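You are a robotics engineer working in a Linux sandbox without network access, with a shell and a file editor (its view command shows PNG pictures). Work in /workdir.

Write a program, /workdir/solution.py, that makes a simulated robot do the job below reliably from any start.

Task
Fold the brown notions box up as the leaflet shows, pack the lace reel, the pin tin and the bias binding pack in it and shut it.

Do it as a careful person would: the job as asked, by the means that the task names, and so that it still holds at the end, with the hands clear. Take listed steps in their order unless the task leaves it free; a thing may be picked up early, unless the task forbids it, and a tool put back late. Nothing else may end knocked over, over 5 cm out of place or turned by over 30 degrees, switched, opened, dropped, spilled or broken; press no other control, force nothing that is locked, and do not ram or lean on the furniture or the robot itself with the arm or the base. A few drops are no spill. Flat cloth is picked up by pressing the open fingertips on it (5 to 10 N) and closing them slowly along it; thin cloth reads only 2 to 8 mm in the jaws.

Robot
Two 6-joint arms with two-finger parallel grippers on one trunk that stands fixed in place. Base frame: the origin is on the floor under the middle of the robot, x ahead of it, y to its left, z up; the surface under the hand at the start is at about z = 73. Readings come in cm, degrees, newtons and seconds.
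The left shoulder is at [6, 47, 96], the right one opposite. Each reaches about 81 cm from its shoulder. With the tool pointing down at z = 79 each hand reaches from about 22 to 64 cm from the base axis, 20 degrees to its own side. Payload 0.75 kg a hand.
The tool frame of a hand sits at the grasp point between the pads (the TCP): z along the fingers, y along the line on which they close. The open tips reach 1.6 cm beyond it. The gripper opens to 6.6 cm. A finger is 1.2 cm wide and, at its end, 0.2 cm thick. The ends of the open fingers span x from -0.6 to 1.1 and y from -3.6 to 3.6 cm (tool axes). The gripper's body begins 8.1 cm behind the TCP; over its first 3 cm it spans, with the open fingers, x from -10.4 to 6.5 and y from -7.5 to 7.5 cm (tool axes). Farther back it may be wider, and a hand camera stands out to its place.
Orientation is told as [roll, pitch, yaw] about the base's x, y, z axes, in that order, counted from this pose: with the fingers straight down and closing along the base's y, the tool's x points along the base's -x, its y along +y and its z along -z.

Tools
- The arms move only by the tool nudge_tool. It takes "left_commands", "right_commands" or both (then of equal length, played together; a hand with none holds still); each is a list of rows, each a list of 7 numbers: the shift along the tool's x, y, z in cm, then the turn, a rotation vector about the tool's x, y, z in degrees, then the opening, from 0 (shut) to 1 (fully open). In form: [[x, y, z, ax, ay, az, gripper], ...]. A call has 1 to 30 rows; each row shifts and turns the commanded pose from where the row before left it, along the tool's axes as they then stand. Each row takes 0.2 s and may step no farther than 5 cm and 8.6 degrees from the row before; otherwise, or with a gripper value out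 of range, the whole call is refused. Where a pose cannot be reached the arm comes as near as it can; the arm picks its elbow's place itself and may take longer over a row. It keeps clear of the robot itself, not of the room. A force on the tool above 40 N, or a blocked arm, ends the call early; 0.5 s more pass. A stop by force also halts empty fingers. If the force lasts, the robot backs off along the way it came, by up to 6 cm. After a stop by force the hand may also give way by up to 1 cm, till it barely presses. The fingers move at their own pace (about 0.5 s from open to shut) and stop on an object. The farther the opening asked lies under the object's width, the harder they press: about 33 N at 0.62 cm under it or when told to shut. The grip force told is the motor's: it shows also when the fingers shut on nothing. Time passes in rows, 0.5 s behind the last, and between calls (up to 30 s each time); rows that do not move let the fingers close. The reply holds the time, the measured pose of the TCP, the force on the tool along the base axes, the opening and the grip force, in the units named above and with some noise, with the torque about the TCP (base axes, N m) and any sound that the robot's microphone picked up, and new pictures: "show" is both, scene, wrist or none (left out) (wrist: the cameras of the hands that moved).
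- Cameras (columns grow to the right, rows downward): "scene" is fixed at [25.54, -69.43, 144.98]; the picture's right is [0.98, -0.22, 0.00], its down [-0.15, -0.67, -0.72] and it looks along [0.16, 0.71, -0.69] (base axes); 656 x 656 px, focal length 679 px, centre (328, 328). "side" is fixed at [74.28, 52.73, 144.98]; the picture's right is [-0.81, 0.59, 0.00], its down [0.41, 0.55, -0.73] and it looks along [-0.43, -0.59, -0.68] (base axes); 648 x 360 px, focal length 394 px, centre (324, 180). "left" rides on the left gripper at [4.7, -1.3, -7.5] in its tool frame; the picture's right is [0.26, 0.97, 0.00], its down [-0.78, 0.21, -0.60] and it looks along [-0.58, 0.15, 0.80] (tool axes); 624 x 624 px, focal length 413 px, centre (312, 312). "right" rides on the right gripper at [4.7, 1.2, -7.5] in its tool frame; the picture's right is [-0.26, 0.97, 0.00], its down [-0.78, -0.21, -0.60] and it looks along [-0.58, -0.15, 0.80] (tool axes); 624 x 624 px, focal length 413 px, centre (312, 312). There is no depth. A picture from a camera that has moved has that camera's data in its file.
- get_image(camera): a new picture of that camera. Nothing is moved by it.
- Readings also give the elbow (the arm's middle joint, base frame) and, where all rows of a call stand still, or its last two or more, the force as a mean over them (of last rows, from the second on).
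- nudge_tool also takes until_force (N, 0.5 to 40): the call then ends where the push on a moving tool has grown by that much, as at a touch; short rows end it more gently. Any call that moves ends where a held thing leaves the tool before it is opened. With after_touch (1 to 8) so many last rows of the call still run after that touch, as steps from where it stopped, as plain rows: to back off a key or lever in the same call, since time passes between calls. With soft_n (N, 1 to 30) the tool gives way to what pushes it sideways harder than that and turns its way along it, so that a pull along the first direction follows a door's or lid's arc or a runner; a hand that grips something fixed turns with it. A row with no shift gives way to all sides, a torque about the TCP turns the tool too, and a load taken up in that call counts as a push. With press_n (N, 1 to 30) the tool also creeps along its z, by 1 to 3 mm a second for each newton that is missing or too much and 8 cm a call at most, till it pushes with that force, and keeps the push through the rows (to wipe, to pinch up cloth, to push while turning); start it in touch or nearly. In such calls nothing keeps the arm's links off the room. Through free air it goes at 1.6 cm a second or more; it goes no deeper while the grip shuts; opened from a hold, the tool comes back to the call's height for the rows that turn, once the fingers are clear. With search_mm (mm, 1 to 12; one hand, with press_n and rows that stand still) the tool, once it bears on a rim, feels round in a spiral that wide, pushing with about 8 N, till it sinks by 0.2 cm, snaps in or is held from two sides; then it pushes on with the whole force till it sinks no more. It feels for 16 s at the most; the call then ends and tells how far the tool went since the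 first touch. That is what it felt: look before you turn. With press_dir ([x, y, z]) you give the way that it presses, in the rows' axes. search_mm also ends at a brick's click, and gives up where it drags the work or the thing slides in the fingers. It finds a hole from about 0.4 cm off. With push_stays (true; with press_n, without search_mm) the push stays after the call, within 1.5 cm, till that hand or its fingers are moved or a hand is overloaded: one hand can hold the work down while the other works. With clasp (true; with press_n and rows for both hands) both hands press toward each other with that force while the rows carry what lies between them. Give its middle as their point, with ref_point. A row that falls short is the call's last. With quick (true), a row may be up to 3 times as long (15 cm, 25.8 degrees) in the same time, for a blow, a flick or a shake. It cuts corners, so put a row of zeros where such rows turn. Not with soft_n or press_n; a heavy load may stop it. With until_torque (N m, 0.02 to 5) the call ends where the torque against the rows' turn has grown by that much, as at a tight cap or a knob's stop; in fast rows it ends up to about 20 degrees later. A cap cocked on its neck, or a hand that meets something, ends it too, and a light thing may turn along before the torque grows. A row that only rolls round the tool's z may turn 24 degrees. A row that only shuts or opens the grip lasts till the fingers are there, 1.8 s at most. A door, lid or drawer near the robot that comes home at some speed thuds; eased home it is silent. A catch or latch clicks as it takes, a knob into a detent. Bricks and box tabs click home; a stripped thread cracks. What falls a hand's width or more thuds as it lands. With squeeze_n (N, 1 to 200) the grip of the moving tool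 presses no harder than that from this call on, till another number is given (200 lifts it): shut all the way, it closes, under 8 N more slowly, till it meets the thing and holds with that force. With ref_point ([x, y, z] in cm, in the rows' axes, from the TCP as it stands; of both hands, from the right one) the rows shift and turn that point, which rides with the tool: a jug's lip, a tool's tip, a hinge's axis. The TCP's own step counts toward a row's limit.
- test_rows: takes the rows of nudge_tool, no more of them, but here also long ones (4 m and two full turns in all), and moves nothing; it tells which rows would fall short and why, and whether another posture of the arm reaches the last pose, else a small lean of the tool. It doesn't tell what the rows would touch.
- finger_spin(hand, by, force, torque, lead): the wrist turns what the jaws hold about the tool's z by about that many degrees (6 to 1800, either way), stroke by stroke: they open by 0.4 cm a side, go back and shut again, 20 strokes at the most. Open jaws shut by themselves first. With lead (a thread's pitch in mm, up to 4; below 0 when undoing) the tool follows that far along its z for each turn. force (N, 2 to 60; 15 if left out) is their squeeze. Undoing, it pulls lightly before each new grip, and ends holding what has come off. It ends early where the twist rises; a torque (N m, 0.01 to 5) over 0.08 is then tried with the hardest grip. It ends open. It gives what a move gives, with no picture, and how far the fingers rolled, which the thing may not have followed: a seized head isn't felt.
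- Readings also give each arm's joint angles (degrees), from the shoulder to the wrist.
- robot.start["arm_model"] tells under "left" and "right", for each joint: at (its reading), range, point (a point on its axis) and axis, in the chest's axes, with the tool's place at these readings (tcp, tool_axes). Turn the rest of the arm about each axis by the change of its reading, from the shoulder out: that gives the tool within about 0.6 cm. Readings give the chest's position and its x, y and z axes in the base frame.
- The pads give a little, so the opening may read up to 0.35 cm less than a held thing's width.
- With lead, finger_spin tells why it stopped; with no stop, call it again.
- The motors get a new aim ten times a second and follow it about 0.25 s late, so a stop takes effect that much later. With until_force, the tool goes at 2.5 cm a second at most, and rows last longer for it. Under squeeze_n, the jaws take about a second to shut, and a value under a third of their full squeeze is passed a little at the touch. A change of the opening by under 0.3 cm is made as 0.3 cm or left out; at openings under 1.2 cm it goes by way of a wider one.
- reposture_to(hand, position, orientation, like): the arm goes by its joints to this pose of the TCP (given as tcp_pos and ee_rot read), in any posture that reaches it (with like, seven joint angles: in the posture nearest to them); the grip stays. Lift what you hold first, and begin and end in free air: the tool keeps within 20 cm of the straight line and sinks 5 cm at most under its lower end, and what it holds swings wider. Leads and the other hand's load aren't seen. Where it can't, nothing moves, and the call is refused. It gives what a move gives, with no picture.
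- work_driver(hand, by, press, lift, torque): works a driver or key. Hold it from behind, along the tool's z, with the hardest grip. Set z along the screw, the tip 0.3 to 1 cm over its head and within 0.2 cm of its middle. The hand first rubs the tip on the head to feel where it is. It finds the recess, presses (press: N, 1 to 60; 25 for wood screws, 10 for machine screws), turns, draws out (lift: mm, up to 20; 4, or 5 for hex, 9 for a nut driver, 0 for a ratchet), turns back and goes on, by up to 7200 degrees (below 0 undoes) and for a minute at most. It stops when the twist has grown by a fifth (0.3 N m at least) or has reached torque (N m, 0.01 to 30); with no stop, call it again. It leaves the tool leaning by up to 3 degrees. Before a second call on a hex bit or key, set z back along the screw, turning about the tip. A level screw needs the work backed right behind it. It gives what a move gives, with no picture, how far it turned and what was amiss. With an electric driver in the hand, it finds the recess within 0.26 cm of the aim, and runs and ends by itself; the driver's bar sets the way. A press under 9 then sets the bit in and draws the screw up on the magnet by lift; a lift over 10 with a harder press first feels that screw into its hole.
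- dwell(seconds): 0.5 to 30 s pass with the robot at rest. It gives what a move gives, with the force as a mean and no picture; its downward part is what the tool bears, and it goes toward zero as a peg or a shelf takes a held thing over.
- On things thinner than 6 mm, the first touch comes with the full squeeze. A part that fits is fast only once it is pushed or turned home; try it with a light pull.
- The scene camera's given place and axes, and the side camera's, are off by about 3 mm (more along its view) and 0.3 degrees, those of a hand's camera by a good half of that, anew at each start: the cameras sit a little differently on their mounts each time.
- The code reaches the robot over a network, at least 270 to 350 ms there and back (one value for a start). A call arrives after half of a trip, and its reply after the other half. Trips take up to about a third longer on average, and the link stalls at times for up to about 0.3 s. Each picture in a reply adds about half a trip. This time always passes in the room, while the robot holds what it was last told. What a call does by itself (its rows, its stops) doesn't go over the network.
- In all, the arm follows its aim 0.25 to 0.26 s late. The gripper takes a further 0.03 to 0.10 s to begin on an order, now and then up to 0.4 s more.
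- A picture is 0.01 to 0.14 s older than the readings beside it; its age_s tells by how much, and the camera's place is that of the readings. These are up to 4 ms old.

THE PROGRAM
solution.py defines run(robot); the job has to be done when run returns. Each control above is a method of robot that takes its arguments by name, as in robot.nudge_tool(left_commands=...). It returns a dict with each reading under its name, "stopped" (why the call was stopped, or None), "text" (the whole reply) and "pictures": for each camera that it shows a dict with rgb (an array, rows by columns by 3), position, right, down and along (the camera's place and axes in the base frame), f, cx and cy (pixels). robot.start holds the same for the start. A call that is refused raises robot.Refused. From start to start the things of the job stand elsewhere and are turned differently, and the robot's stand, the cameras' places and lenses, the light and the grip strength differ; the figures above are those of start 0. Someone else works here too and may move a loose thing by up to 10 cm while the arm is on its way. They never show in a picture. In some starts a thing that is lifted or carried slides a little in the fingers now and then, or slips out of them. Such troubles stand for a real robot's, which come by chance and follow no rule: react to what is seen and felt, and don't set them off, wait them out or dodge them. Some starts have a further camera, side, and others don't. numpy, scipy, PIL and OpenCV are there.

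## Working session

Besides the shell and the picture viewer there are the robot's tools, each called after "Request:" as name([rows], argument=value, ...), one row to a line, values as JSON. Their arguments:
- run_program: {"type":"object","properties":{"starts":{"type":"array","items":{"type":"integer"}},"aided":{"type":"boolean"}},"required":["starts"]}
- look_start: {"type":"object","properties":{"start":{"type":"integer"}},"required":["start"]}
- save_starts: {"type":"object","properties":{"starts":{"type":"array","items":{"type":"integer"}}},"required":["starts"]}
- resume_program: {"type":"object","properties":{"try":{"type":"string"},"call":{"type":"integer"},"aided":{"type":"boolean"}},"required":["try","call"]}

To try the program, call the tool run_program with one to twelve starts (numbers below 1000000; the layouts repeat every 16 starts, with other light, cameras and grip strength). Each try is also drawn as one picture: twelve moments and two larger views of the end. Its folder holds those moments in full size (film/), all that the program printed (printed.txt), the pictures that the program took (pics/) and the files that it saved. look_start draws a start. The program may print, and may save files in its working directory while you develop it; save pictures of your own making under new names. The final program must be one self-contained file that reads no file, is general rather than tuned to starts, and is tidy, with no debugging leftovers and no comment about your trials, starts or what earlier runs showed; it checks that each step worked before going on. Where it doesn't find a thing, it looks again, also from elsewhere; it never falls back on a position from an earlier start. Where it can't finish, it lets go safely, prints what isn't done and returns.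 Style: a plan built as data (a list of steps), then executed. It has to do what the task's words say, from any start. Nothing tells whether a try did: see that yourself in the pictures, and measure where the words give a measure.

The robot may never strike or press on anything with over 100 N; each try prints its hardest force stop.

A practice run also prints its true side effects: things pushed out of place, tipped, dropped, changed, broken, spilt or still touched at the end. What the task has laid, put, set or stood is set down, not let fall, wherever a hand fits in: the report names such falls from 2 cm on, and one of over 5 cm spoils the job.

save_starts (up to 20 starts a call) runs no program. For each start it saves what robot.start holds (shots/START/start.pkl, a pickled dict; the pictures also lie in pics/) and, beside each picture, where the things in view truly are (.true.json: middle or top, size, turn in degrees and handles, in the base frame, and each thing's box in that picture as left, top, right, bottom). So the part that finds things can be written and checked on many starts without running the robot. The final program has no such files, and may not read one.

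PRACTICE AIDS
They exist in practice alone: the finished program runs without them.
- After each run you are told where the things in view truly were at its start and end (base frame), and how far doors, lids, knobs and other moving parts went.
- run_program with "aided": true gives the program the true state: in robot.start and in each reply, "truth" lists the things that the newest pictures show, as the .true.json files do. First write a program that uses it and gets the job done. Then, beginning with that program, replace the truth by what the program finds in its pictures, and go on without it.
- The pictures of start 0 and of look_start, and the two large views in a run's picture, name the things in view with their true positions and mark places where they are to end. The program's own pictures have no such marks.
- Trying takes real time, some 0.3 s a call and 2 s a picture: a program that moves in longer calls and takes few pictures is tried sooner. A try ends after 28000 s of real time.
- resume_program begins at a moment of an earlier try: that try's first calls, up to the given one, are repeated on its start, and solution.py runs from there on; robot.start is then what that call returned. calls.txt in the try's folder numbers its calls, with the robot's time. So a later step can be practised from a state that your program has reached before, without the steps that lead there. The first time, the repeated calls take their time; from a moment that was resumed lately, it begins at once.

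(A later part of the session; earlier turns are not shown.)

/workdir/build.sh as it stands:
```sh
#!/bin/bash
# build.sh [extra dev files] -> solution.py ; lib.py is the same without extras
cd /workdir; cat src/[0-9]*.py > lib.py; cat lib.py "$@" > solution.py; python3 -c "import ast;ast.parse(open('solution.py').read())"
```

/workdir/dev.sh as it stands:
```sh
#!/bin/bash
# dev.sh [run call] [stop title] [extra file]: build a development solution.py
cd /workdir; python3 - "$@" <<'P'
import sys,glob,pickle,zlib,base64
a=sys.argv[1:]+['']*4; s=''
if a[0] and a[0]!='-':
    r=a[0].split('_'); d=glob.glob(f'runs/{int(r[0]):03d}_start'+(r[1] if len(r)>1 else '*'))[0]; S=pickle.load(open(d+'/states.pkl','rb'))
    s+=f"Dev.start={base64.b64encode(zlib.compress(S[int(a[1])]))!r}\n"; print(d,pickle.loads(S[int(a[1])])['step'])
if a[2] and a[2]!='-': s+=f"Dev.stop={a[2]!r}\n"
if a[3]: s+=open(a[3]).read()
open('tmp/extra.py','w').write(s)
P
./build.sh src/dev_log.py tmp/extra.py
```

```bash
cd /workdir; cat src/72_wall.py src/80_lid.py
```

```text
# ---------------------------------------------------------------------------------- the front wall

WALL = "front wall", "wall top", "inner wall"


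def inspect_front(job, *names, **options):
    crease = Crease(job.box, job.front, "front wall")
    look(job, job.front, crease.point(4, 1), *names, axes=crease.axes(0), distance=25, height=85, **options)


def wall_bent(box, *angles):
    return box.bent(dict(zip(WALL, angles)))


def lift_inner_wall(job):
    """Lift the edge of the inner wall off the table, so that it can be taken by its faces."""
    hold_blank(job)
    if job.box["inner wall"] < 3:
        inspect_front(job, "inner wall")
    pinch_up(job, job.front, "inner wall", Crease(job.box, job.front, "inner wall"), job.box["inner wall"])
    inspect_front(job, "inner wall")


def raise_front_wall(job):
    """Take the inner wall by its faces and draw the front wall upright with it."""
    hold_lid(job)
    arm, box = job.front, job.box
    crease, first = Crease(box, arm, "front wall"), box["front wall"]
    depth = take_by_faces(arm, Crease(box, arm, "inner wall"), sum(box[name] for name in WALL), first - 25)

    def carrying(wall, inner):
        point = wall_bent(box, wall, 5, inner - 5).outside("inner wall", PANELS["inner wall"].length - depth, -SKIN)
        return crease.aim(point, wall + inner - 90)

    arm.go(*(carrying(wall, 65 - wall / 5) for wall in np.linspace(first, 88, 9)[1:]), carrying(88, 47),
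           step=1, squeeze_n=200)
    arm.go(carrying(72, 42), carrying(56, 37), carrying(44, 33), step=1)
    let_go(arm)
    job.box = wall_bent(box, sprung_back(84), 0, sprung_back(65))
    inspect_front(job, "front wall", "inner wall", swing=42)


def crease_wall_top(job):
    """Take the inner wall so deep that the jaws hold the wall top too, which keeps them a little
    wider than plain card does, and bend that against the front wall."""
    hold_lid(job)
    arm, box = job.front, job.box
    crease = Crease(box, arm, "front wall")
    first, inner = np.array([box[name] for name in WALL]), box["inner wall"]

    def holding(angles, depth, width=0.0):
        return crease.aim(wall_bent(box, *angles).outside("inner wall", -depth, -0.3), sum(angles) - 90).opened(width)

    arm.travel(holding(first, -5.5, 3), 84)
    for depth in (0.9, 1.2, 1.5):
        arm.go(*[holding(first, depth, 3)] * 2, *[holding(first, depth)] * 5, step=1.2, squeeze_n=200)
        caught = arm.width > 0.31
        if caught:
            break
    deeper, last = depth - 0.9, (36, sprung_back(73), inner - 6)
    arm.go(holding((34, 40, 20), 0.75 + deeper), *[holding((30, 80, 20), 0.6 + deeper)] * 3, step=0.6)
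    arm.go(holding(last, 0.5 + deeper), *[holding(last, 0.5, 3)] * 4, holding(last, -5.5, 3), step=1.2)
    inspect_front(job, *WALL, swing=15, guesses=each_of(WALL, last) if caught else each_of(WALL, last, (36, 4, 48)))


# where the front hand takes the front wall: how far from its middle, and how high the fingertips are
WALL_GRIPS = {"far end": (5.5, 1.0), "middle": (0.0, 0.8)}


def wall_crease(job, where):
    return Crease(job.box, job.front, "front wall", WALL_GRIPS[where][0] * job.way * job.box.across, (-42, 0))


def gripping_wall(job, where, width=1.0):
    crease = wall_crease(job, where)
    return crease.aim(crease.point(0.2, WALL_GRIPS[where][1]), 0, width, OUTER).opened(0)


def lying_on(job, point, depth, width=0.0, force=0.0, lean=70, swing=0, roll=0):
    """The back hand lying low toward the front wall, with the underside of its fingers on a point."""
    axes = leaning(job.box.place[2] - 90 + swing * job.way, lean) @ turn(roll * job.way * UP)
    underside = [0.6 + 0.33 * depth, np.clip(-20 * axes[2, 1], -1, 1) * (0.2 + 0.43 * depth), -depth]
    return fingertip(point - axes @ underside, axes).opened(width).against(force * UP, point)


def hold_sides(job):
    """Lay the open fingers on both back ears and draw them in and down. That stands both sides upright,
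    which takes the front ears out of the inner wall's way, and it holds the box."""
    arm = job.back

    def bearing_down(share, force):
        return lying_on(job, job.box.point("floor", 0, 7.2, 4.95 - 0.8 * share), 4, OPEN - 1.8 * share, force)

    job.holding.pop(arm, None)
    arm.travel(bearing_down(0, 0).raised(1.5), 83)
    arm.go(bearing_down(0, 0), *(bearing_down(share, 3 + 7 * share) for share in np.linspace(0, 1, 5)),
           *[bearing_down(1, HOLD)] * 3, step=0.8, squeeze_n=200)
    job.holding[arm] = "ears"
    job.box = job.box.bent({"left side": 88, "right side": 88})


def roll_inner_wall(job):
    """Roll the inner wall over the ears with one finger, then squeeze both walls together."""
    if job.holding.get(job.back) != "ears":
        hold_blank(job)
    hold_sides(job)
    inspect_front(job, *WALL, "left side", "right side", swing=20)
    arm, box, crease = job.front, job.box, wall_crease(job, "far end")
    (wall, top, inner), bent = (box[name] for name in WALL), partial(wall_bent, box)
    shift = crease.origin - box.hinge("front wall")[0]

    def pushing(*angles, gap=0.0, roll=-34, inward=0.0):
        point = bent(*angles).outside("inner wall", 3.5, gap) + shift
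        return fingertip(point, crease.axes(roll), OPEN, INNER * crease.sense, 0, inward * crease.outward).opened(OPEN)

    def clamping(wall, top, inner, distance, gap, inward, down, squeeze):
        ahead = bent(wall, top, inner).outside("inner wall", distance) + shift
        behind = bent(wall, top, inner).outside("front wall", min(3.5, (ahead - crease.origin)[2]), gap) + shift
        chord = ahead - behind
        axes, width = crease.axes(-atan(chord[2], -chord @ crease.outward)), np.linalg.norm(chord)
        aim = fingertip(behind, axes, width, OUTER * crease.sense, 0, inward * crease.outward + down * UP)
        return aim.opened(max(0, width - 0.12 - squeeze / 53))

    def through(*stages):
        """Each stage: three angles, the inner finger's place, the outer one's gap, push inward and down, squeeze."""
        arm.go(*(clamping(*stage) for pair in zip(stages, stages[1:]) for stage in np.linspace(*pair, 3, endpoint=False)),
               clamping(*stages[-1]), step=0.6, spin=4)

    arm.travel(pushing(wall, top, inner, gap=1.5).raised(3), 84)
    arm.go(pushing(wall, top, inner, gap=1.5), pushing(max(wall, 48), top + 2, inner + 4, roll=-42, inward=1), step=1)
    upright, passed = (87, top + 4, inner + 10, 3.6, 0, 2.5, 1, 0), (88, 60, 66, 4.0, 0, 2, 3, 0)
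    through((60, top + 4, inner + 10, 3.5, 1.6, 2, 0, 0), (62, top + 4, inner + 10, 3.5, 0, 2.5, 0, 0),
            (76, top + 2, inner + 8, 3.5, 0, 3.5, 1, 0), upright)
    job.box = bent(48, max(top + 5, 35), max(inner, 40))  # as it springs back if it is let go from here on
    for _ in range(4):
        through(upright, (88, 54, max(46, inner + 12), 3.8, 0, 2, 3, 0), passed, passed)
        if arm.miss(UP) < 0.5:
            break
        through(passed, upright)
    else:
        raise Trouble("the inner wall does not pass the ears")
    arm.brace(-UP)
    through(passed, (90, 66, 72, 3.9, 0, 3, 1, 0), (90, 68, 86, 3.7, 0, 3, 0, 2))
    shutting = partial(gripping_wall, job, "far end")
    for lower in (0, -0.3, -0.5):
        arm.go(*(shutting(width).shifted(lower * UP).against(3 * crease.outward).opened(width - 0.3 - 0.4 * (width < 2.4))
                 for width in (2.8, 2.6, 2.3, 1.9, 1.5, 1.2)), *[shutting().shifted(lower * UP)] * 6, squeeze_n=200)
        if arm.width < 1.2:
            break
    else:
        raise Trouble("the inner wall does not close")
    arm.steady = False
    job.box = bent(90, 70, 110).bent({f"{side} {part}": 89 for side in ("left", "right") for part in ("side", "front ear")})
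    job.holding[arm] = "far end"


def has_wall(job):
    return job.front in job.holding and 0.6 < job.front.width < 1.3


def seize_wall(job, spot, force, where="middle"):
    """Take the upright front wall, unless the hand has it, bring the box to a spot and hold it down there."""
    arm, place = job.front, job.station(spot)
    if has_wall(job) and stands_at(job, place, 2) and job.back not in job.holding:
        return arm.go(*[arm.aim().against(force * UP)] * 2)
    if not has_wall(job):
        job.holding.pop(arm, None)
        look(job, arm, job.box.point("floor", 0, -4), distance=24, height=84)
        aim = gripping_wall(job, where)
        arm.travel(aim.opened(4), 84)
        arm.go(*[aim] * 5, squeeze_n=200)
        if not 0.6 < arm.width < 1.3:
            raise Trouble("the front wall is not between the fingers")
        job.holding[arm] = where
    if job.holding.pop(job.back, None):
        job.back.rise(82)
        job.back.go(job.back.aim().shifted(10 * job.box.backward - 7 * X + 2 * UP))
    free, job.box = arm.aim().free(), job.box.moved(place)
    aim = gripping_wall(job, job.holding[arm])
    arm.go(free, aim, aim, *[aim.against(force * UP)] * 2, step=1.5)
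    job.box = job.box.moved(place + (arm.pose().position - aim.position) * [1, 1, 0])
    if not has_wall(job):
        raise Trouble("the front wall has slipped from the hand")


def release_wall(job):
    arm, aim = job.front, job.front.aim().free()
    if job.holding.pop(arm, None):
        arm.steady = False
        arm.go(aim, *[aim.opened(3)] * 3, aim.opened(3).raised(6), squeeze_n=200)


def can_press_harder(arm):
    """Whether the force reading is still well under the limit at which the robot stops."""
    return np.linalg.norm(arm.reading("ft_force")) < 28.5


def press_wall_top(job):
    """While the front hand squeezes the walls, press the wall top down until the tabs click into their slots.
    Where a moderate push is not enough, the front hand drags the inner wall down too."""
    arm, holder, clamp = job.back, job.front, job.front.aim()

    def pressing(height, force=0.0):
        point = job.box.point("floor", -6 * job.way, -6.3, 5.15 + height)
        return lying_on(job, point, 1.4, 0, force, 58.5, 7, -35)

    arm.travel(pressing(5).shifted(6 * job.box.backward).opened(OPEN), 84)
    see(job, [arm.picture()])
    arm.go(*[arm.aim().opened(0)] * 2, pressing(4), pressing(4), pressing(1), pressing(0.3), step=1.5)
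    arm.brace(-UP)
    holder.go(*[clamp] * 4, squeeze_n=11)
    for hand, force in ((arm, 10), (arm, 15), (arm, 19), (holder, 13), (holder, 19), (arm, 23), (holder, 24),
                        (arm, 26), (holder, 29), (holder, 33)):
        if not job.clicks and can_press_harder(hand):
            hand.go(*[pressing(-0.1, force) if hand is arm else clamp.against(force * UP)] * 3)
    level = clamp.shifted(min(0, (holder.pose().position - clamp.position)[2]) * UP).free()
    holder.go(level, *[level.opened(2.5 if job.clicks else 0)] * 5)
    arm.steady = False
    arm.go(pressing(0), pressing(4.5), pressing(4.5), pressing(6).shifted(8 * job.box.backward))


def lock_tabs(job):
    if job.box["front wall"] < 78:
        roll_inner_wall(job)
    if not job.clicks:
        seize_wall(job, LID_STATION, 5, "far end")
        press_wall_top(job)
    release_wall(job)
    if job.clicks:
        job.box = wall_bent(job.box, 89.5, 87, 92)
    else:
        rest(job, job.back)
        inspect_front(job, *WALL, swing=20, guesses=each_of(WALL, (90, 74, 105), (70, 50, 70), (48, 42, 58)))


def seat_tabs(job):
    """Press the wall top level with the edge of the shut fingertips, which takes the tabs fully home."""
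    arm = job.front
    rest(job, job.back)
    look(job, arm, job.box.point("floor", 0, -3), distance=24)

    def pressing(height, force=0.0):
        return fingertip(job.box.point("floor", 0, -6.35, 5 + height), leaning(job.box.place[2] + 90, -2), force=force * UP)

    arm.travel(pressing(1.5))
    arm.home_in(pressing(0.7))
    for force in (8, 16, 21, 25, 28):
        if can_press_harder(arm):
            arm.go(*[pressing(0, force)] * 3)
    arm.go(pressing(0), pressing(3))
    job.box = wall_bent(job.box, 89.5, 90, 89)
    job.creased.add("wall top")


# ---------------------------------------------------------------------------------- back wall, wings and flap

TAPER = 18.0  # the angle between the side of a finger and its axis


def square_ear(job, name):
    hold_lid(job)
    sweep_ear(job, job.front, name)
    job.creased.add(name)
    look(job, job.front, job.box.outside(name, 3), name, distance=24)


def inspect_lid(job, *names, swing=35):
    arm, point = job.back, job.box.outside("lid", 8)
    look(job, arm, point, *names, axes=arm_axes(arm, point, 10), distance=27, height=HIGH, swing=swing)


def raise_back_wall(job):
    """Tip the box forward so that the lid leaves the table, get under the lid and push the back wall upright."""
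    seize_wall(job, LID_STATION, 0)
    arm, box, grip = job.back, job.box, job.front.aim()
    pivot, axes = box.point("floor", 0, -7.05, -SKIN), leaning(box.place[2] - 90, 55)

    def tipped(angle):
        rotation = turn(box.across * angle)
        return grip._replace(position=pivot + rotation @ (grip.position - pivot), axes=rotation @ grip.axes)

    def lifting(wall, lid=0.0, gap=0.0):
        return fingertip(box.bent({"back wall": wall, "lid": lid}).outside("flap", 2, gap), axes, corner=-0.6).opened(3)

    first = box["back wall"]
    under, tilt = lifting(max(18, first - 10)), max(0, 18 - first)
    arm.travel(under.shifted(6 * box.backward), 82 if first < 10 else HIGH)
    job.front.go(tipped(tilt / 2), tipped(tilt))
    arm.go(under)
    job.link.move({arm: [lifting(32), lifting(40), lifting(48)],
                   job.front: [tipped(tilt * 0.6), tipped(0), tipped(0).against(8 * UP)]}, step=1.5)
    arm.go(*(lifting(wall, 8) for wall in range(50, 91, 10)), *[lifting(90, 14)] * 2,
           *map(lifting, range(85, 34, -10)), lifting(35, gap=1.5), lifting(35, gap=1.5).shifted(7 * box.backward), step=1.8)
    job.box = box.bent({"back wall": sprung_back(86)})
    inspect_lid(job, "back wall", "lid", swing=45)


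class Wing:
    """The back hand at work on a wing of the raised lid, with one edge of its fingers along the crease."""

    def __init__(self, box, name):
        self.origin = box.point("lid", PANELS[name].hinge[0], 20.4)
        self.outward, self.up, self.along = box.hinge(name)[1], box.normal("lid"), -box.frame("lid")[0][:, 1]

    def ray(self, angle):
        return self.outward * cos(angle) + self.up * sin(angle)

    def aim(self, angle, distance, taper, sense, width):
        axes = tool_axes(self.along * cos(taper) + self.ray(angle) * sin(taper), sense * self.ray(angle + 90))
        return fingertip(self.origin + distance * self.ray(angle), axes).opened(width)

    def holding(self, sense, angle, width=0.0):
        return self.aim(angle, 2.7, -TAPER, sense, width)

    def pinching(self, sense, angle, play=0.0):
        """The jaws across the wing and the lid, both from outside."""
        half, lead = 90 - angle / 2, np.interp(angle, (60, 90), (0, 0.4))
        return self.aim(180 - half, 3.1 * cos(half) - 0.63 + lead, TAPER, sense, 6.2 * sin(half) + 0.3 + play)

    def drawn_back(self, aim):
        return aim.shifted(-10 * self.along)


def easier_sense(arm, plan):
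    """Which way round the jaws go through a plan with the least twist of the wrist."""
    senses = [sense for sense in (1, -1) if arm.reaches(plan(sense), twist=145)]
    if not senses:
        raise Trouble(f"the work is out of the {arm.name} hand's reach")
    return min(senses, key=lambda sense: max(abs(arm.inverse(*aim[:2])[5]) for aim in plan(sense)))


def turn_wing(job, arm, name):
    """Take a wing by its faces and turn it past upright."""
    wing, angles = Wing(job.box, name), np.linspace(job.box[name], 116, 16)
    holding = partial(wing.holding, easier_sense(arm, lambda sense: [wing.holding(sense, angle) for angle in angles]))
    arm.travel(wing.drawn_back(holding(angles[0], 4)), HIGH)
    arm.go(*[holding(angles[0], 4)] * 2, *[holding(angles[0])] * 4, *map(holding, angles), holding(angles[-1]),
           spin=8, squeeze_n=200)
    arm.go(*map(holding, np.linspace(angles[-1], 62, 8)), *[holding(62, 2.5)] * 3, wing.drawn_back(holding(62, 2.5)), spin=8)
    job.box = job.box.bent({name: sprung_back(angles[-1] - 3)})


def flatten_wing(job, arm, name):
    """Squeeze a half raised wing nearly flat on to the lid, so that it springs back to about square.
    The squeeze pushes the lid sideways, which the front hand braces for."""
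    wing, angles = Wing(job.box, name), np.linspace(job.box[name], 163 if job.box[name] < 75 else 180, 18)
    pinching = partial(wing.pinching, easier_sense(arm, lambda sense: [wing.pinching(sense, angle) for angle in angles]))
    grip = job.front.aim()
    arm.travel(wing.drawn_back(pinching(angles[0]).opened(OPEN)), HIGH)
    arm.go(*[pinching(angles[0]).opened(OPEN)] * 2)
    job.front.go(grip._replace(load=grip.load + grip.against(-2 * wing.outward, wing.origin).load))
    arm.go(*(pinching(angle, -0.2) for angle in angles), *[pinching(angles[-1], -0.2)] * 3, squeeze_n=200)
    arm.go(*map(pinching, np.linspace(158, 85, 11)), *[pinching(85, 1.6)] * 2, wing.drawn_back(pinching(85, 1.6)))
    job.front.go(grip)
    job.box = job.box.bent({name: 92})


def fold_wing(job, name):
    if job.troubled:
        release_wall(job)
    seize_wall(job, NEAR_WING_STATION if job.box.hinge(name)[1][0] < 0 else LID_STATION, 16)
    (turn_wing if job.box[name] < 48 else flatten_wing)(job, job.back, name)
    inspect_lid(job, "back wall", "lid", name, swing=40)


def fold_flap(job):
    """Take the flap by its faces and bend it square; half sprung back, it will hold the shut lid."""
    seize_wall(job, LID_STATION, 8)
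    arm, box = job.back, job.box
    wall, first = box["back wall"], box["flap"]

    def holding(share, flap, width=0.0):
        bent = box.bent({"back wall": wall + share * (20 - box["lid"] - wall), "flap": flap})
        axes = tool_axes(-bent.frame("flap")[0][:, 1], sense * bent.normal("flap"))
        return fingertip(bent.outside("flap", 1.6, -SKIN), axes).opened(width)

    sense = -job.way
    start, last = holding(0, first, 4), holding(0.2, 48, 2.5)
    arm.travel(start.shifted(-6 * start.axes[:, 2]), HIGH)
    arm.go(start, start, *[holding(0, first)] * 4,
           *(holding(share, first + share * (96 - first)) for share in np.linspace(0, 1, 13)), holding(1, 96), spin=8, squeeze_n=200)
    arm.go(*(holding(0.2 + 0.8 * share, 50 + 46 * share) for share in np.linspace(1, 0, 7)), *[last] * 3,
           last.shifted(-5 * last.axes[:, 2]), spin=8)
    job.box = box.bent({"flap": sprung_back(94)})
    inspect_lid(job, "back wall", "lid", "flap", swing=40)
```

```bash
cd /workdir; ./dev.sh - - - ; time python3 -m dev.dry 2>&1 | tail -30
```

```text
1 The box is folded, packed and shut.
   t=884 
2 pin  [ 53. -32.] clear 3.0; bias [41. 35.] clear 3.1; The box is folded, packed and shut.
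   t=921 
3 pin  [ 52. -33.] clear 2.9; The box is folded, packed and shut.
   t=904 
4 bias [60. 30.] clear 3.1; The box is folded, packed and shut.
   t=901 
5 lace [63. 28.] clear 5.2; pin  [ 35. -38.] clear 3.1; bias [41. 35.] clear 3.1; The box is folded, packed and shut.
   t=955 
6 lace [57. 22.] clear 2.8; bias [63. 51.] clear 24.4; The box is folded, packed and shut.
   t=931 
7 The box is folded, packed and shut.
   t=885 
8 pin  [ 50. -35.] clear 2.9; bias [44. 35.] clear 3.1; The box is folded, packed and shut.
   t=921 
9 pin  [ 35. -38.] clear 3.1; bias [35. 37.] clear 5.1; The box is folded, packed and shut.
   t=922 
10 The box is folded, packed and shut.
   t=882 
11 pin  [ 57. -24.] clear 2.5; The box is folded, packed and shut.
   t=905 
12 pin  [ 43. -37.] clear 2.5; bias [38. 35.] clear 3.1; The box is folded, packed and shut.
   t=925 
13 pin  [ 35. -38.] clear 3.1; bias [50. 35.] clear 3.1; The box is folded, packed and shut.
   t=932 
14 pin  [ 35. -38.] clear 3.1; The box is folded, packed and shut.
   t=899 
15 lace [58. 24.] clear 3.1; pin  [ 43. -37.] clear 2.5; The box is folded, packed and shut.
   t=922 
real	0m50.495s
user	0m50.629s
sys	0m0.054s
```

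```bash
cd /workdir; grep -n -i -A0 "roll\|crease the wall\|lock\|does not" runs/121_start32/log.txt | head -30; echo; grep -n -i "roll\|crease the wall\|lock\|does not" runs/121_start22/log.txt | head -30; echo;  grep -n -i "roll\|crease the wall\|lock\|does not" runs/121_start26/log.txt | head -30; ./dev.sh 121_32 354 "set the far"
```

```text
28:354:crease the wall top #361 t=704 [ 37.9 -14.5  -1.4] [-0.5  0.1 -0.4] FW=41/34! WT=7/33! IW=43/26!
29:361:crease the wall top #369 t=723 [ 37.8 -14.5  -1.2] [-0.6  0.1 -0.2] FW=42/31! WT=5/42! IW=45/26!
30:369:roll the inner wall over #384 t=767 [ 37.8 -14.5  -1.3] [-0.6  0.1 -0.3] LS=87/89 RS=86/88 FW=48/31! WT=35/42! IW=43/26!
31:roll the inner wall over: the inner wall does not close
32:387:roll the inner wall over #404 t=813 [ 38.  -13.3   1.2] [-0.7  0.9  0.2] LS=93/92 LF=82/88! RF=82/88! WT=47/55! IW=49/39!
33:roll the inner wall over: the inner wall does not close
34:407:roll the inner wall over #422 t=858 [ 38.5 -13.5   2.9] [-0.6  0.1 -0.1] LF=82/89! RF=82/86! WT=50/55! IW=56/46!
35:roll the inner wall over: the inner wall does not close
36:425:roll the inner wall over #440 t=901 [ 38.8 -13.    5.5] [-0.6  0.2 -0.5] RS=90/88 LF=82/88! RF=82/86! WT=46/55! IW=62/50!
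37:roll the inner wall over: the inner wall does not close
38:443:roll the inner wall over #456 t=940 [ 39.1 -12.7   7.2] [-0.6  0.1 -0.8] LS=89/90 LF=89/87 RF=89/86 FW=90/50! WT=70/55! IW=110/51!
--
40:456:lock the tabs #467 t=965 [38.  -6.8  0.5] [-0.6 -0.2 -0.5] WT=87/72! IW=92/108!

23:322:crease the wall top #329 t=627 [ 39.   12.1 180.3] [-0.  -0.4 -0.7] FW=41/36! WT=11/38! IW=44/22!
24:329:crease the wall top #338 t=648 [ 38.9  12.1 180.2] [-0.1 -0.4 -0.8] FW=41/30! WT=6/43! IW=45/24!
26:338:roll the inner wall over #346 t=671 [ 38.8  12.  180.1] [-0.1 -0.5 -0.9] LS=89/86 RS=90/88 FW=39/30! WT=12/43! IW=43/24!
27:roll the inner wall over: stopped in row 10 (left hand): the force on the tool passed its limit at 40 N (the readings are from after the stop); the commanded pose is now the measured one
28:350:roll the inner wall over #365 t=718 [ 38.8  12.1 179.9] [ 0.  -0.4 -1.1] LF=83/83 RF=85/86 FW=48/36! WT=35/43! IW=50/30!
29:roll the inner wall over: the inner wall does not close
30:368:roll the inner wall over #383 t=763 [ 38.9  11.4 178.8] [-0.  -0.9 -1.2] LS=86/87 WT=43/53! IW=56/42!
31:roll the inner wall over: the inner wall does not close
32:386:roll the inner wall over #401 t=807 [ 39.1  11.4 177.6] [ 0.  -0.5 -1.4] LF=89/85! RF=89/87 FW=90/50! WT=70/53! IW=110/51!
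34:401:lock the tabs #414 t=834 [ 38.7   6.4 179.4] [ 0.1 -0.4 -0.6] WT=87/72! IW=92/109!

22:306:crease the wall top #313 t=597 [ 38.9 -14.3   1. ] [ 0.1 -0.2  0. ] LS=82/77! FW=41/33! WT=12/48! IW=50/23!
23:313:crease the wall top #322 t=619 [ 38.8 -14.4   1.1] [ 0.1 -0.2  0.1] LS=82/77! FW=43/29! WT=4/48! IW=45/22!
24:   #330 stopped in row 10 (right hand): the arm was blocked (hand on something outside); the commanded pose is now the
25:322:roll the inner wall over #330 t=640 [ 38.8 -14.4   1. ] [ 0.1 -0.2 -0. ] LS=88/87 RS=83/85 LB=81/86! RB=81/85! FW=44/29! WT=4/48! IW=44/22!
26:roll the inner wall over: stopped in row 10 (right hand): the arm was blocked (hand on something outside); the commanded pose is now the measured one
27:334:roll the inner wall over #349 t=686 [ 38.9 -14.4   1. ] [ 0.1 -0.1 -0. ] LS=85/88! RS=86/87 LB=81/85! RB=81/84! FW=48/35! WT=35/48! IW=55/31!
28:roll the inner wall over: the inner wall does not close
29:352:roll the inner wall over #366 t=726 [ 38.9 -13.7   0.5] [0.1 0.6 0.5] LS=89/88 LF=89/86 RF=89/83! LB=81/85! FW=90/49! WT=70/54! IW=110/46!
31:366:lock the tabs #378 t=751 [38.4 -6.8 -0.2] [ 0.3 -0.6 -1.2] WT=87/72! IW=92/108!
runs/121_start32 crease the wall top
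```

Request:
resume_program(try="runs/121_start32", call=354, aided=true)

```text
start 32: the program ran to its end; ended at 795 s after 45 calls; force stops 0; side effects: none; picture: runs/122_start32/film.png
truly, at the start (base frame, cm): brown notions box middle [44.3, -9.5, 73.1], turned -12.0 degrees; lace reel middle [39.6, 27.9, 73.9], turned -58.0 degrees; brown notions box inside top [44.3, -9.4, 73.3], turned -12.0 degrees; pin tin middle [42.2, -35.8, 73.9], turned -175.0 degrees; bias binding pack middle [36.0, 19.7, 73.8], turned -165.0 degrees; brown notions box front wall middle [42.4, -18.7, 73.1], turned to -0.0 degrees (shut 90.0, open 0.0); brown notions box wall top middle [41.8, -21.3, 73.1], turned to -0.0 degrees (shut 90.0, open 0.0); brown notions box left front ear middle [31.5, -16.6, 73.1], turned to -0.0 degrees (shut 90.0, open 0.0); brown notions box inner wall middle [41.3, -24.0, 73.1], turned to 0.0 degrees (shut 90.0, open 0.0); brown notions box left side middle [33.4, -7.3, 73.1], turned to 0.0 degrees (shut 90.0, open 0.0); brown notions box left lid wing middle [38.2, 10.5, 73.1], turned to 0.0 degrees (shut 90.0, open 0.0); brown notions box right front ear middle [53.2, -21.1, 73.1], turned to -0.0 degrees (shut 90.0, open 0.0); brown notions box back wall middle [46.2, -0.4, 73.1], turned to -0.0 degrees (shut 90.0, open 0.0); brown notions box left back ear middle [35.3, 1.8, 73.1], turned to 0.0 degrees (shut 90.0, open 0.0); brown notions box right side middle [55.1, -11.8, 73.1], turned to 0.0 degrees (shut 90.0, open 0.0); brown notions box lid middle [48.0, 8.2, 73.1], turned to -0.0 degrees (shut 90.0, open 0.0)
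truly, at the end (base frame, cm): brown notions box middle [38.6, -6.7, 73.2], turned 1.0 degrees; lace reel middle [39.5, 34.1, 73.9], turned -52.0 degrees; brown notions box inside top [38.6, -6.5, 73.3], turned 1.0 degrees; pin tin middle [43.9, -37.0, 73.9], turned -177.0 degrees; bias binding pack middle [49.2, 35.2, 73.8], turned 165.0 degrees; brown notions box wall top middle [38.7, -13.3, 78.0], turned to 90.3 degrees (shut 90.0, open 0.0); brown notions box inner wall middle [38.7, -12.9, 75.6], turned to 88.9 degrees (shut 90.0, open 0.0); brown notions box front wall middle [38.7, -13.6, 75.6], turned to 89.4 degrees (shut 90.0, open 0.0); brown notions box left front ear middle [33.0, -13.4, 75.6], turned to 89.6 degrees (shut 90.0, open 0.0); brown notions box right front ear middle [44.5, -13.2, 75.6], turned to 89.6 degrees (shut 90.0, open 0.0); brown notions box left side middle [30.0, -6.8, 75.6], turned to 89.3 degrees (shut 90.0, open 0.0); brown notions box right side middle [47.3, -6.6, 75.6], turned to 89.6 degrees (shut 90.0, open 0.0); brown notions box left back ear middle [32.6, 0.2, 75.6], turned to 82.1 degrees (shut 90.0, open 0.0); brown notions box right back ear middle [44.5, 0.3, 75.6], turned to 83.0 degrees (shut 90.0, open 0.0); brown notions box back wall middle [38.5, 2.6, 73.2], turned to -0.0 degrees (shut 90.0, open 0.0); brown notions box lid middle [38.4, 11.4, 73.2], turned to 0.1 degrees (shut 90.0, open 0.0)
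truly, parts that move: brown notions box front wall turns from 90 (shut) to 0 (open) degrees: -0 at the start, -0 to 90.6 on the way, 89.4 at the end; brown notions box wall top turns from 90 (shut) to 0 (open) degrees: -0 at the start, -0 to 90.3 on the way, 90.3 at the end; brown notions box left front ear turns from 90 (shut) to 0 (open) degrees: -0 at the start, -16.2 to 151.8 on the way, 89.6 at the end; brown notions box inner wall turns from 90 (shut) to 0 (open) degrees: 0 at the start, -0.1 to 109.2 on the way, 88.9 at the end; brown notions box left side turns from 90 (shut) to 0 (open) degrees: 0 at the start, 0 to 144.9 on the way, 89.3 at the end; brown notions box left lid wing turns from 90 (shut) to 0 (open) degrees: 0 at the start, 0 to 0.1 on the way, 0.1 at the end; brown notions box right front ear turns from 90 (shut) to 0 (open) degrees: -0 at the start, -11.7 to 150.8 on the way, 89.6 at the end; brown notions box back wall turns from 90 (shut) to 0 (open) degrees: -0 at the start, -1.4 to 0.3 on the way, -0 at the end
stop at 399
```

```bash
cd /workdir; cat runs/122_start32/log.txt; grep "roll the" runs/122_start32/trace.txt | cut -c1-200; ./dev.sh 121_22 322 "set the far"
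```

```text
354:crease the wall top #361 t=704 [ 37.8 -14.5  -1.2] [-0.6  0.1 -0.2] FW=34/34 WT=38/33! IW=21/27!
361:roll the inner wall over #375 t=745 [ 37.8 -14.5  -1.2] [-0.6  0.1 -0.2] LS=89/89 RS=89/90 LF=89/84! RF=89/85! FW=90/33! WT=70/33! IW=110/27!
   #384 heard: click, click
375:lock the tabs #387 t=772 [38.  -6.9 -0. ] [-0.6 -0.2 -0. ] WT=87/72! IW=92/109!
387:press the tabs home #399 t=794 [38.1 -6.7  0.4] [-0.5 -0.  -0.6] WT=90/83! IW=89/96!
stop at 399
362 roll the inner l rows=7 pn= tip=[38.69 12.03 83.63] off=[ 0.13 -0.07  0.61] rot=[-0.8 -0.7  0.1] F=[ 0. -0. -7.] w=6.6 g=0.1  
363 roll the inner l rows=0 pn= tip=[38.48 12.22 82.94] off=[-0.06  0.09 -0.05] rot=[ 0.2  0.2 -0.2] F=[-6.  6.  1.] w=6.6 g=0.0  
364 roll the inner l rows=23 pn= tip=[ 38.04 -11.81  79.83] off=[ 0.13 -0.07 -0.19] rot=[ 0.4 -0.4 -0. ] F=[-7.  8.  6.] w=6.6 g=0.1  
365 roll the inner l rows=11 pn= tip=[ 37.9  -11.79  77.48] off=[-0.   -0.05 -0.26] rot=[-0.2  0.3 -0.1] F=[-5.  5. 22.] w=4.32 g=0.0  
366 roll the inner r rows=2 pn= tip=[ 32.31 -25.41  87.96] off=[-0.05 -0.1  -0.02] rot=[ 0.  -0.1 -0.2] F=[-1. -2. -1.] w=6.6 g=0.0  
368 roll the inner r rows=12 pn= tip=[ 43.06 -30.31  81.01] off=[ 0.05 -0.17  0.07] rot=[-0.4 -0.1  0.2] F=[ 2. -0.  4.] w=6.6 g=0.1  
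369 roll the inner r rows=8 pn= tip=[ 42.95 -25.81  78.39] off=[-0.14 -0.07 -0.02] rot=[-0.4  0.4  0.5] F=[-8. -2.  5.] w=6.6 g=0.0  
370 roll the inner r rows=17 pn= tip=[ 42.97 -19.8   77.99] off=[-0.25  0.07 -0.14] rot=[-0.1  0.3  0.1] F=[-1. -2. -6.] w=4.8 g=0.6  
371 roll the inner r rows=15 pn= tip=[ 43.01 -19.66  76.17] off=[-0.21  0.07 -0.04] rot=[-0.1  0.6  0.3] F=[-11. -10.   7.] w=4.0 g=2.5  
372 roll the inner r rows=7 pn= tip=[ 43.4  -20.32  75.48] off=[0.17 0.06 0.52] rot=[ 0.2 -0.3  0.3] F=[ 0. -3. 11.] w=2.48 g=4.8  
373 roll the inner r rows=12 pn= tip=[ 43.51 -20.66  74.87] off=[0.29 0.53 0.72] rot=[ 0.7 -0.6  0.4] F=[ 4.  3. 14.] w=1.88 g=18.1  
374 roll the inner r rows=12 pn= tip=[ 43.2  -20.63  74.2 ] off=[-0.01  0.58  0.35] rot=[ 0.4 -0.3  0.4] F=[2. 3. 9.] w=1.92 g=16.4  
375 roll the inner r rows=12 pn= tip=[ 43.11 -20.99  73.88] off=[-0.09  0.23  0.23] rot=[0.  0.  0.5] F=[ 2.  2. 11.] w=1.12 g=13.4  
runs/121_start22 crease the wall top
```

Request:
resume_program(try="runs/121_start22", call=322, aided=true)

```text
start 22: the program ran to its end; ended at 706 s after 41 calls; force stops 0; side effects: none; picture: runs/123_start22/film.png
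truly, at the start (base frame, cm): brown notions box middle [43.5, -15.4, 73.1], turned 163.0 degrees; lace reel middle [55.2, 22.4, 73.9], turned -66.0 degrees; brown notions box inside top [43.5, -15.5, 73.3], turned 163.0 degrees; pin tin middle [37.2, -50.7, 73.9], turned 96.0 degrees; bias binding pack middle [44.5, 16.5, 73.8], turned 170.0 degrees; brown notions box left lid wing middle [47.9, -35.9, 73.1], turned to 0.0 degrees (shut 90.0, open 0.0); brown notions box lid middle [38.4, -32.7, 73.1], turned to -0.0 degrees (shut 90.0, open 0.0); brown notions box left back ear middle [51.5, -27.4, 73.1], turned to 0.0 degrees (shut 90.0, open 0.0); brown notions box back wall middle [40.9, -24.3, 73.1], turned to -0.0 degrees (shut 90.0, open 0.0); brown notions box lid flap middle [36.0, -40.7, 73.1], turned to 0.0 degrees (shut 90.0, open 0.0); brown notions box right lid wing middle [28.7, -30.2, 73.1], turned to 0.0 degrees (shut 90.0, open 0.0); brown notions box left side middle [54.1, -18.5, 73.1], turned to 0.0 degrees (shut 90.0, open 0.0); brown notions box right back ear middle [30.3, -21.1, 73.1], turned to 0.0 degrees (shut 90.0, open 0.0); brown notions box right side middle [32.9, -12.2, 73.1], turned to 0.0 degrees (shut 90.0, open 0.0); box leaflet middle [72.1, -17.6, 86.3], turned -104.0 degrees; brown notions box front wall middle [46.2, -6.4, 73.1], turned to -0.0 degrees (shut 90.0, open 0.0)
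truly, at the end (base frame, cm): brown notions box middle [38.6, 7.2, 73.2], turned -179.0 degrees; lace reel middle [57.0, 22.2, 73.9], turned -65.0 degrees; brown notions box inside top [38.6, 7.0, 73.3], turned -179.0 degrees; pin tin middle [37.2, -50.7, 73.9], turned 96.0 degrees; bias binding pack middle [61.1, 31.5, 73.8], turned 165.0 degrees; brown notions box wall top middle [38.4, 13.8, 78.0], turned to 90.3 degrees (shut 90.0, open 0.0); brown notions box inner wall middle [38.4, 13.4, 75.6], turned to 88.9 degrees (shut 90.0, open 0.0); brown notions box front wall middle [38.4, 14.1, 75.6], turned to 89.4 degrees (shut 90.0, open 0.0); brown notions box right front ear middle [32.7, 13.6, 75.6], turned to 89.6 degrees (shut 90.0, open 0.0); brown notions box left front ear middle [44.2, 13.9, 75.6], turned to 89.6 degrees (shut 90.0, open 0.0); brown notions box right side middle [29.9, 6.9, 75.6], turned to 89.3 degrees (shut 90.0, open 0.0); brown notions box left side middle [47.3, 7.4, 75.6], turned to 89.3 degrees (shut 90.0, open 0.0); brown notions box right back ear middle [32.8, 0.1, 75.6], turned to 83.0 degrees (shut 90.0, open 0.0); brown notions box left back ear middle [44.8, 0.3, 75.6], turned to 81.5 degrees (shut 90.0, open 0.0); brown notions box back wall middle [38.8, -2.2, 73.2], turned to -0.0 degrees (shut 90.0, open 0.0); brown notions box lid middle [39.0, -11.0, 73.2], turned to 0.0 degrees (shut 90.0, open 0.0)
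truly, parts that move: brown notions box left lid wing turns from 90 (shut) to 0 (open) degrees: 0 at the start, 0 to 0.2 on the way, 0.2 at the end; brown notions box lid turns from 90 (shut) to 0 (open) degrees: -0 at the start, -0.5 to 0.8 on the way, 0 at the end; brown notions box left back ear turns from 90 (shut) to 0 (open) degrees: 0 at the start, -13 to 152.7 on the way, 81.5 at the end; brown notions box back wall turns from 90 (shut) to 0 (open) degrees: -0 at the start, -3.1 to 0.7 on the way, -0 at the end; brown notions box lid flap turns from 90 (shut) to 0 (open) degrees: 0 at the start, 0 to 3.7 on the way, 1.4 at the end; brown notions box right lid wing turns from 90 (shut) to 0 (open) degrees: 0 at the start, 0 to 0.2 on the way, 0.2 at the end; brown notions box left side turns from 90 (shut) to 0 (open) degrees: 0 at the start, 0 to 143.7 on the way, 89.3 at the end; brown notions box right back ear turns from 90 (shut) to 0 (open) degrees: 0 at the start, -17.4 to 155.5 on the way, 83 at the end
stop at 363
```

```bash
cd /workdir; cat runs/123_start22/log.txt; grep "roll the" runs/123_start22/trace.txt | cut -c1-200; for s in 7 9 14 15 43; do grep "roll the" runs/121_start$s/trace.txt | cut -c1-200 | tail -6; echo; done
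```

```text
322:crease the wall top #329 t=627 [ 39.   12.1 180.3] [ 0.  -0.4 -0.7] FW=36/36 WT=39/39 IW=23/22
329:roll the inner wall over #340 t=660 [ 38.8  12.1 180.2] [-0.1 -0.4 -0.8] LS=89/86 RS=89/86 LF=89/80! RF=89/81! FW=90/36! WT=70/39! IW=110/22!
   #348 heard: click, click
340:lock the tabs #351 t=684 [ 38.6   6.7 180.9] [-0.  -0.5 -1.1] WT=87/72! IW=92/108!
351:press the tabs home #363 t=706 [ 38.7   6.7 180.5] [ 0.1 -0.5 -0.5] WT=90/81! IW=89/98!
stop at 363
330 roll the inner r rows=7 pn= tip=[ 39.57 -14.43  82.86] off=[ 0.11 -0.25 -0.14] rot=[-0.4  0.2 -0.1] F=[ 0. -1. -7.] w=6.6 g=0.1  
331 roll the inner r rows=23 pn= tip=[38.9   9.27 79.9 ] off=[-0.12 -0.01 -0.13] rot=[-0.3  0.   0.3] F=[-7. -7.  5.] w=6.6 g=0.0  
332 roll the inner r rows=11 pn= tip=[38.92  9.46 77.59] off=[-0.1   0.16 -0.15] rot=[ 0.4  0.7 -0. ] F=[-1. -1. 20.] w=4.42 g=0.0  
333 roll the inner l rows=2 pn= tip=[31.12 23.02 86.86] off=[-0.24  0.09  0.01] rot=[-0.   0.2 -0.2] F=[-4.  3. -1.] w=6.58 g=0.0  
335 roll the inner l rows=14 pn= tip=[44.24 27.09 81.48] off=[-0.02  0.09 -0.09] rot=[ 0.1 -0.2 -0.5] F=[ 3. -0.  3.] w=6.58 g=0.0  
336 roll the inner l rows=7 pn= tip=[44.05 23.62 78.38] off=[-0.22  0.12 -0.12] rot=[ 0.3 -0.1 -0.1] F=[-7.  2.  3.] w=6.58 g=0.0  
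337 roll the inner l rows=17 pn= tip=[44.18 17.51 78.07] off=[-0.12  0.1  -0.2 ] rot=[0.1 0.4 0.3] F=[-2.  3. -6.] w=4.86 g=0.9  
338 roll the inner l rows=16 pn= tip=[44.11 17.13 76.1 ] off=[-0.18 -0.09 -0.11] rot=[ 0.2  0.2 -0.3] F=[-9. 10.  6.] w=3.98 g=2.7  
339 roll the inner l rows=7 pn= tip=[44.44 17.69 75.33] off=[ 0.13 -0.17  0.37] rot=[-0.  -0.4 -0.4] F=[ 0.  2. 10.] w=2.53 g=5.3  
340 roll the inner l rows=12 pn= tip=[44.54 18.47 74.51] off=[ 0.23 -0.22  0.36] rot=[-0.2 -0.6 -0.3] F=[ 5. -4. 10.] w=0.82 g=25.6  
289 roll the inner r rows=7 pn= tip=[ 43.04 -26.33  78.33] off=[-0.27  0.01 -0.09] rot=[-0.3  0.   0.4] F=[-7. -1.  4.] w=6.58 g=0.0  
290 roll the inner r rows=17 pn= tip=[ 43.09 -20.14  78.09] off=[-0.32 -0.04 -0.24] rot=[-0.1  0.3 -0.1] F=[-1. -3. -6.] w=4.73 g=1.2  
291 roll the inner r rows=18 pn= tip=[ 43.13 -19.51  76.2 ] off=[-0.28  0.25 -0.  ] rot=[ 0.2 -0.1  0.4] F=[-3. -3.  8.] w=4.12 g=0.1  
292 roll the inner r rows=7 pn= tip=[ 43.44 -20.22  75.3 ] off=[0.03 0.2  0.34] rot=[ 0.3 -0.4  0.4] F=[-3. -2.  0.] w=2.41 g=1.7 stopped in row 7 (right hand): the held  
293 roll the inner l rows=2 pn= tip=[ 37.94 -11.9   77.44] off=[-0.1  -0.04 -0.3 ] rot=[-0.1 -0.2 -0.3] F=[-0. -1. 11.] w=4.64 g=0.0  
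294 roll the inner r rows=12 pn= tip=[ 43.78 -20.48  74.97] off=[0.36 0.74 0.82] rot=[ 0.9 -1.1  0.8] F=[6. 6. 7.] w=0.87 g=12.9  

317 roll the inner r rows=21 pn= tip=[ 42.01 -19.93  76.24] off=[-0.26  0.15  0.03] rot=[-0.   0.1  0.1] F=[-2. -3.  8.] w=4.0 g=3.9  
318 roll the inner r rows=7 pn= tip=[ 42.26 -20.59  75.56] off=[0.01 0.14 0.6 ] rot=[-0.  -0.2  0.5] F=[-0. -0.  1.] w=2.29 g=4.3 stopped in row 7 (right hand): the held  
319 roll the inner l rows=2 pn= tip=[ 37.26 -12.01  77.67] off=[-0.   -0.08 -0.07] rot=[-0.2  0.2 -0.1] F=[-2.  1. 15.] w=4.6 g=0.0  
320 roll the inner r rows=12 pn= tip=[ 42.62 -20.65  75.29] off=[0.39 0.88 1.14] rot=[ 1.  -1.1  0.6] F=[ 1.  3. 11.] w=1.64 g=27.3  
321 roll the inner r rows=12 pn= tip=[ 42.57 -20.59  74.73] off=[0.34 0.94 0.88] rot=[ 1.2 -1.3  0.5] F=[4. 4. 9.] w=1.61 g=21.3  
322 roll the inner r rows=12 pn= tip=[ 42.52 -20.75  74.46] off=[0.3  0.78 0.81] rot=[ 1.  -1.   1.1] F=[-0.  2.  8.] w=0.83 g=22.6  

275 roll the inner r rows=19 pn= tip=[ 43.64 -20.3   78.41] off=[-0.03 -0.31 -0.19] rot=[ 0.1  0.2 -0.7] F=[-1. -5. -5.] w=4.91 g=0.7  
276 roll the inner r rows=21 pn= tip=[ 43.42 -19.38  76.2 ] off=[-0.22  0.09 -0.  ] rot=[-0.1  0.1  0.1] F=[-6. -5.  8.] w=3.91 g=0.1  
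277 roll the inner r rows=7 pn= tip=[ 43.77 -19.96  75.53] off=[0.11 0.16 0.58] rot=[ 0.1 -0.1  0.2] F=[-2. -2.  0.] w=2.24 g=3.1 stopped in row 7 (right hand): the held  
278 roll the inner l rows=2 pn= tip=[ 37.98 -11.63  77.34] off=[-0.06  0.02 -0.39] rot=[ 0.2  0.2 -0.1] F=[-6.  8. 16.] w=4.6 g=0.1  
279 roll the inner r rows=12 pn= tip=[ 44.13 -20.08  75.22] off=[0.42 0.85 1.07] rot=[ 1.2 -1.4  0.5] F=[8. 7. 7.] w=1.2 g=23.3  
280 roll the inner r rows=12 pn= tip=[ 43.95 -19.87  74.75] off=[0.24 1.06 0.9 ] rot=[ 1.  -1.3  1. ] F=[2. 3. 5.] w=0.82 g=33.5  

291 roll the inner r rows=17 pn= tip=[ 43.37 -20.13  77.87] off=[-0.2   0.08 -0.19] rot=[-0.2  0.5 -0.2] F=[ 1. -2. -7.] w=4.69 g=1.6  
292 roll the inner r rows=15 pn= tip=[ 43.44 -19.98  76.17] off=[-0.13  0.09 -0.04] rot=[-0.   0.1  0.3] F=[-7. -7.  6.] w=3.89 g=0.8  
293 roll the inner r rows=7 pn= tip=[ 43.73 -20.76  75.41] off=[ 0.16 -0.03  0.46] rot=[-0.2 -0.2  0.2] F=[-1. -2.  0.] w=2.24 g=3.5 stopped in row 7 (right hand): the held  
294 roll the inner l rows=2 pn= tip=[ 38.2  -12.19  77.5 ] off=[-0.04  0.   -0.24] rot=[-0.2 -0.3 -0.3] F=[ 5. -5. 10.] w=4.62 g=0.0  
295 roll the inner r rows=12 pn= tip=[ 44.03 -20.7   75.23] off=[0.43 0.82 1.08] rot=[ 1.2 -1.5  0.5] F=[ 0.  2. 11.] w=1.55 g=24.8  
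296 roll the inner r rows=12 pn= tip=[ 43.83 -20.86  74.64] off=[0.25 0.67 0.79] rot=[ 0.9 -0.7  0.8] F=[4. 4. 6.] w=0.82 g=28.1  

290 roll the inner r rows=6 pn= tip=[ 42.52 -26.86  78.46] off=[-0.07  0.07 -0.05] rot=[-0.4  0.2  0.2] F=[-6. -1.  4.] w=6.57 g=0.0  
291 roll the inner r rows=19 pn= tip=[ 42.85 -20.55  78.24] off=[-0.11 -0.21 -0.31] rot=[-0.3  0.4 -0.3] F=[-0. -4. -7.] w=4.9 g=0.8  
292 roll the inner r rows=20 pn= tip=[ 42.79 -19.78  76.07] off=[-0.19  0.06 -0.14] rot=[0.1 0.3 0.1] F=[-5. -5.  5.] w=3.91 g=0.2  
293 roll the inner r rows=7 pn= tip=[ 43.05 -20.47  75.28] off=[0.1  0.04 0.32] rot=[-0.2  0.   0.2] F=[-2. -4. 11.] w=2.39 g=7.2  
294 roll the inner r rows=12 pn= tip=[ 43.16 -20.8   74.45] off=[0.24 0.51 0.3 ] rot=[ 0.6 -0.5  0.2] F=[2. 2. 9.] w=1.67 g=17.4  
295 roll the inner r rows=12 pn= tip=[ 42.9  -21.1   73.88] off=[-0.01  0.23  0.03] rot=[-0.   0.   0.4] F=[3. 3. 5.] w=0.84 g=18.5  
```

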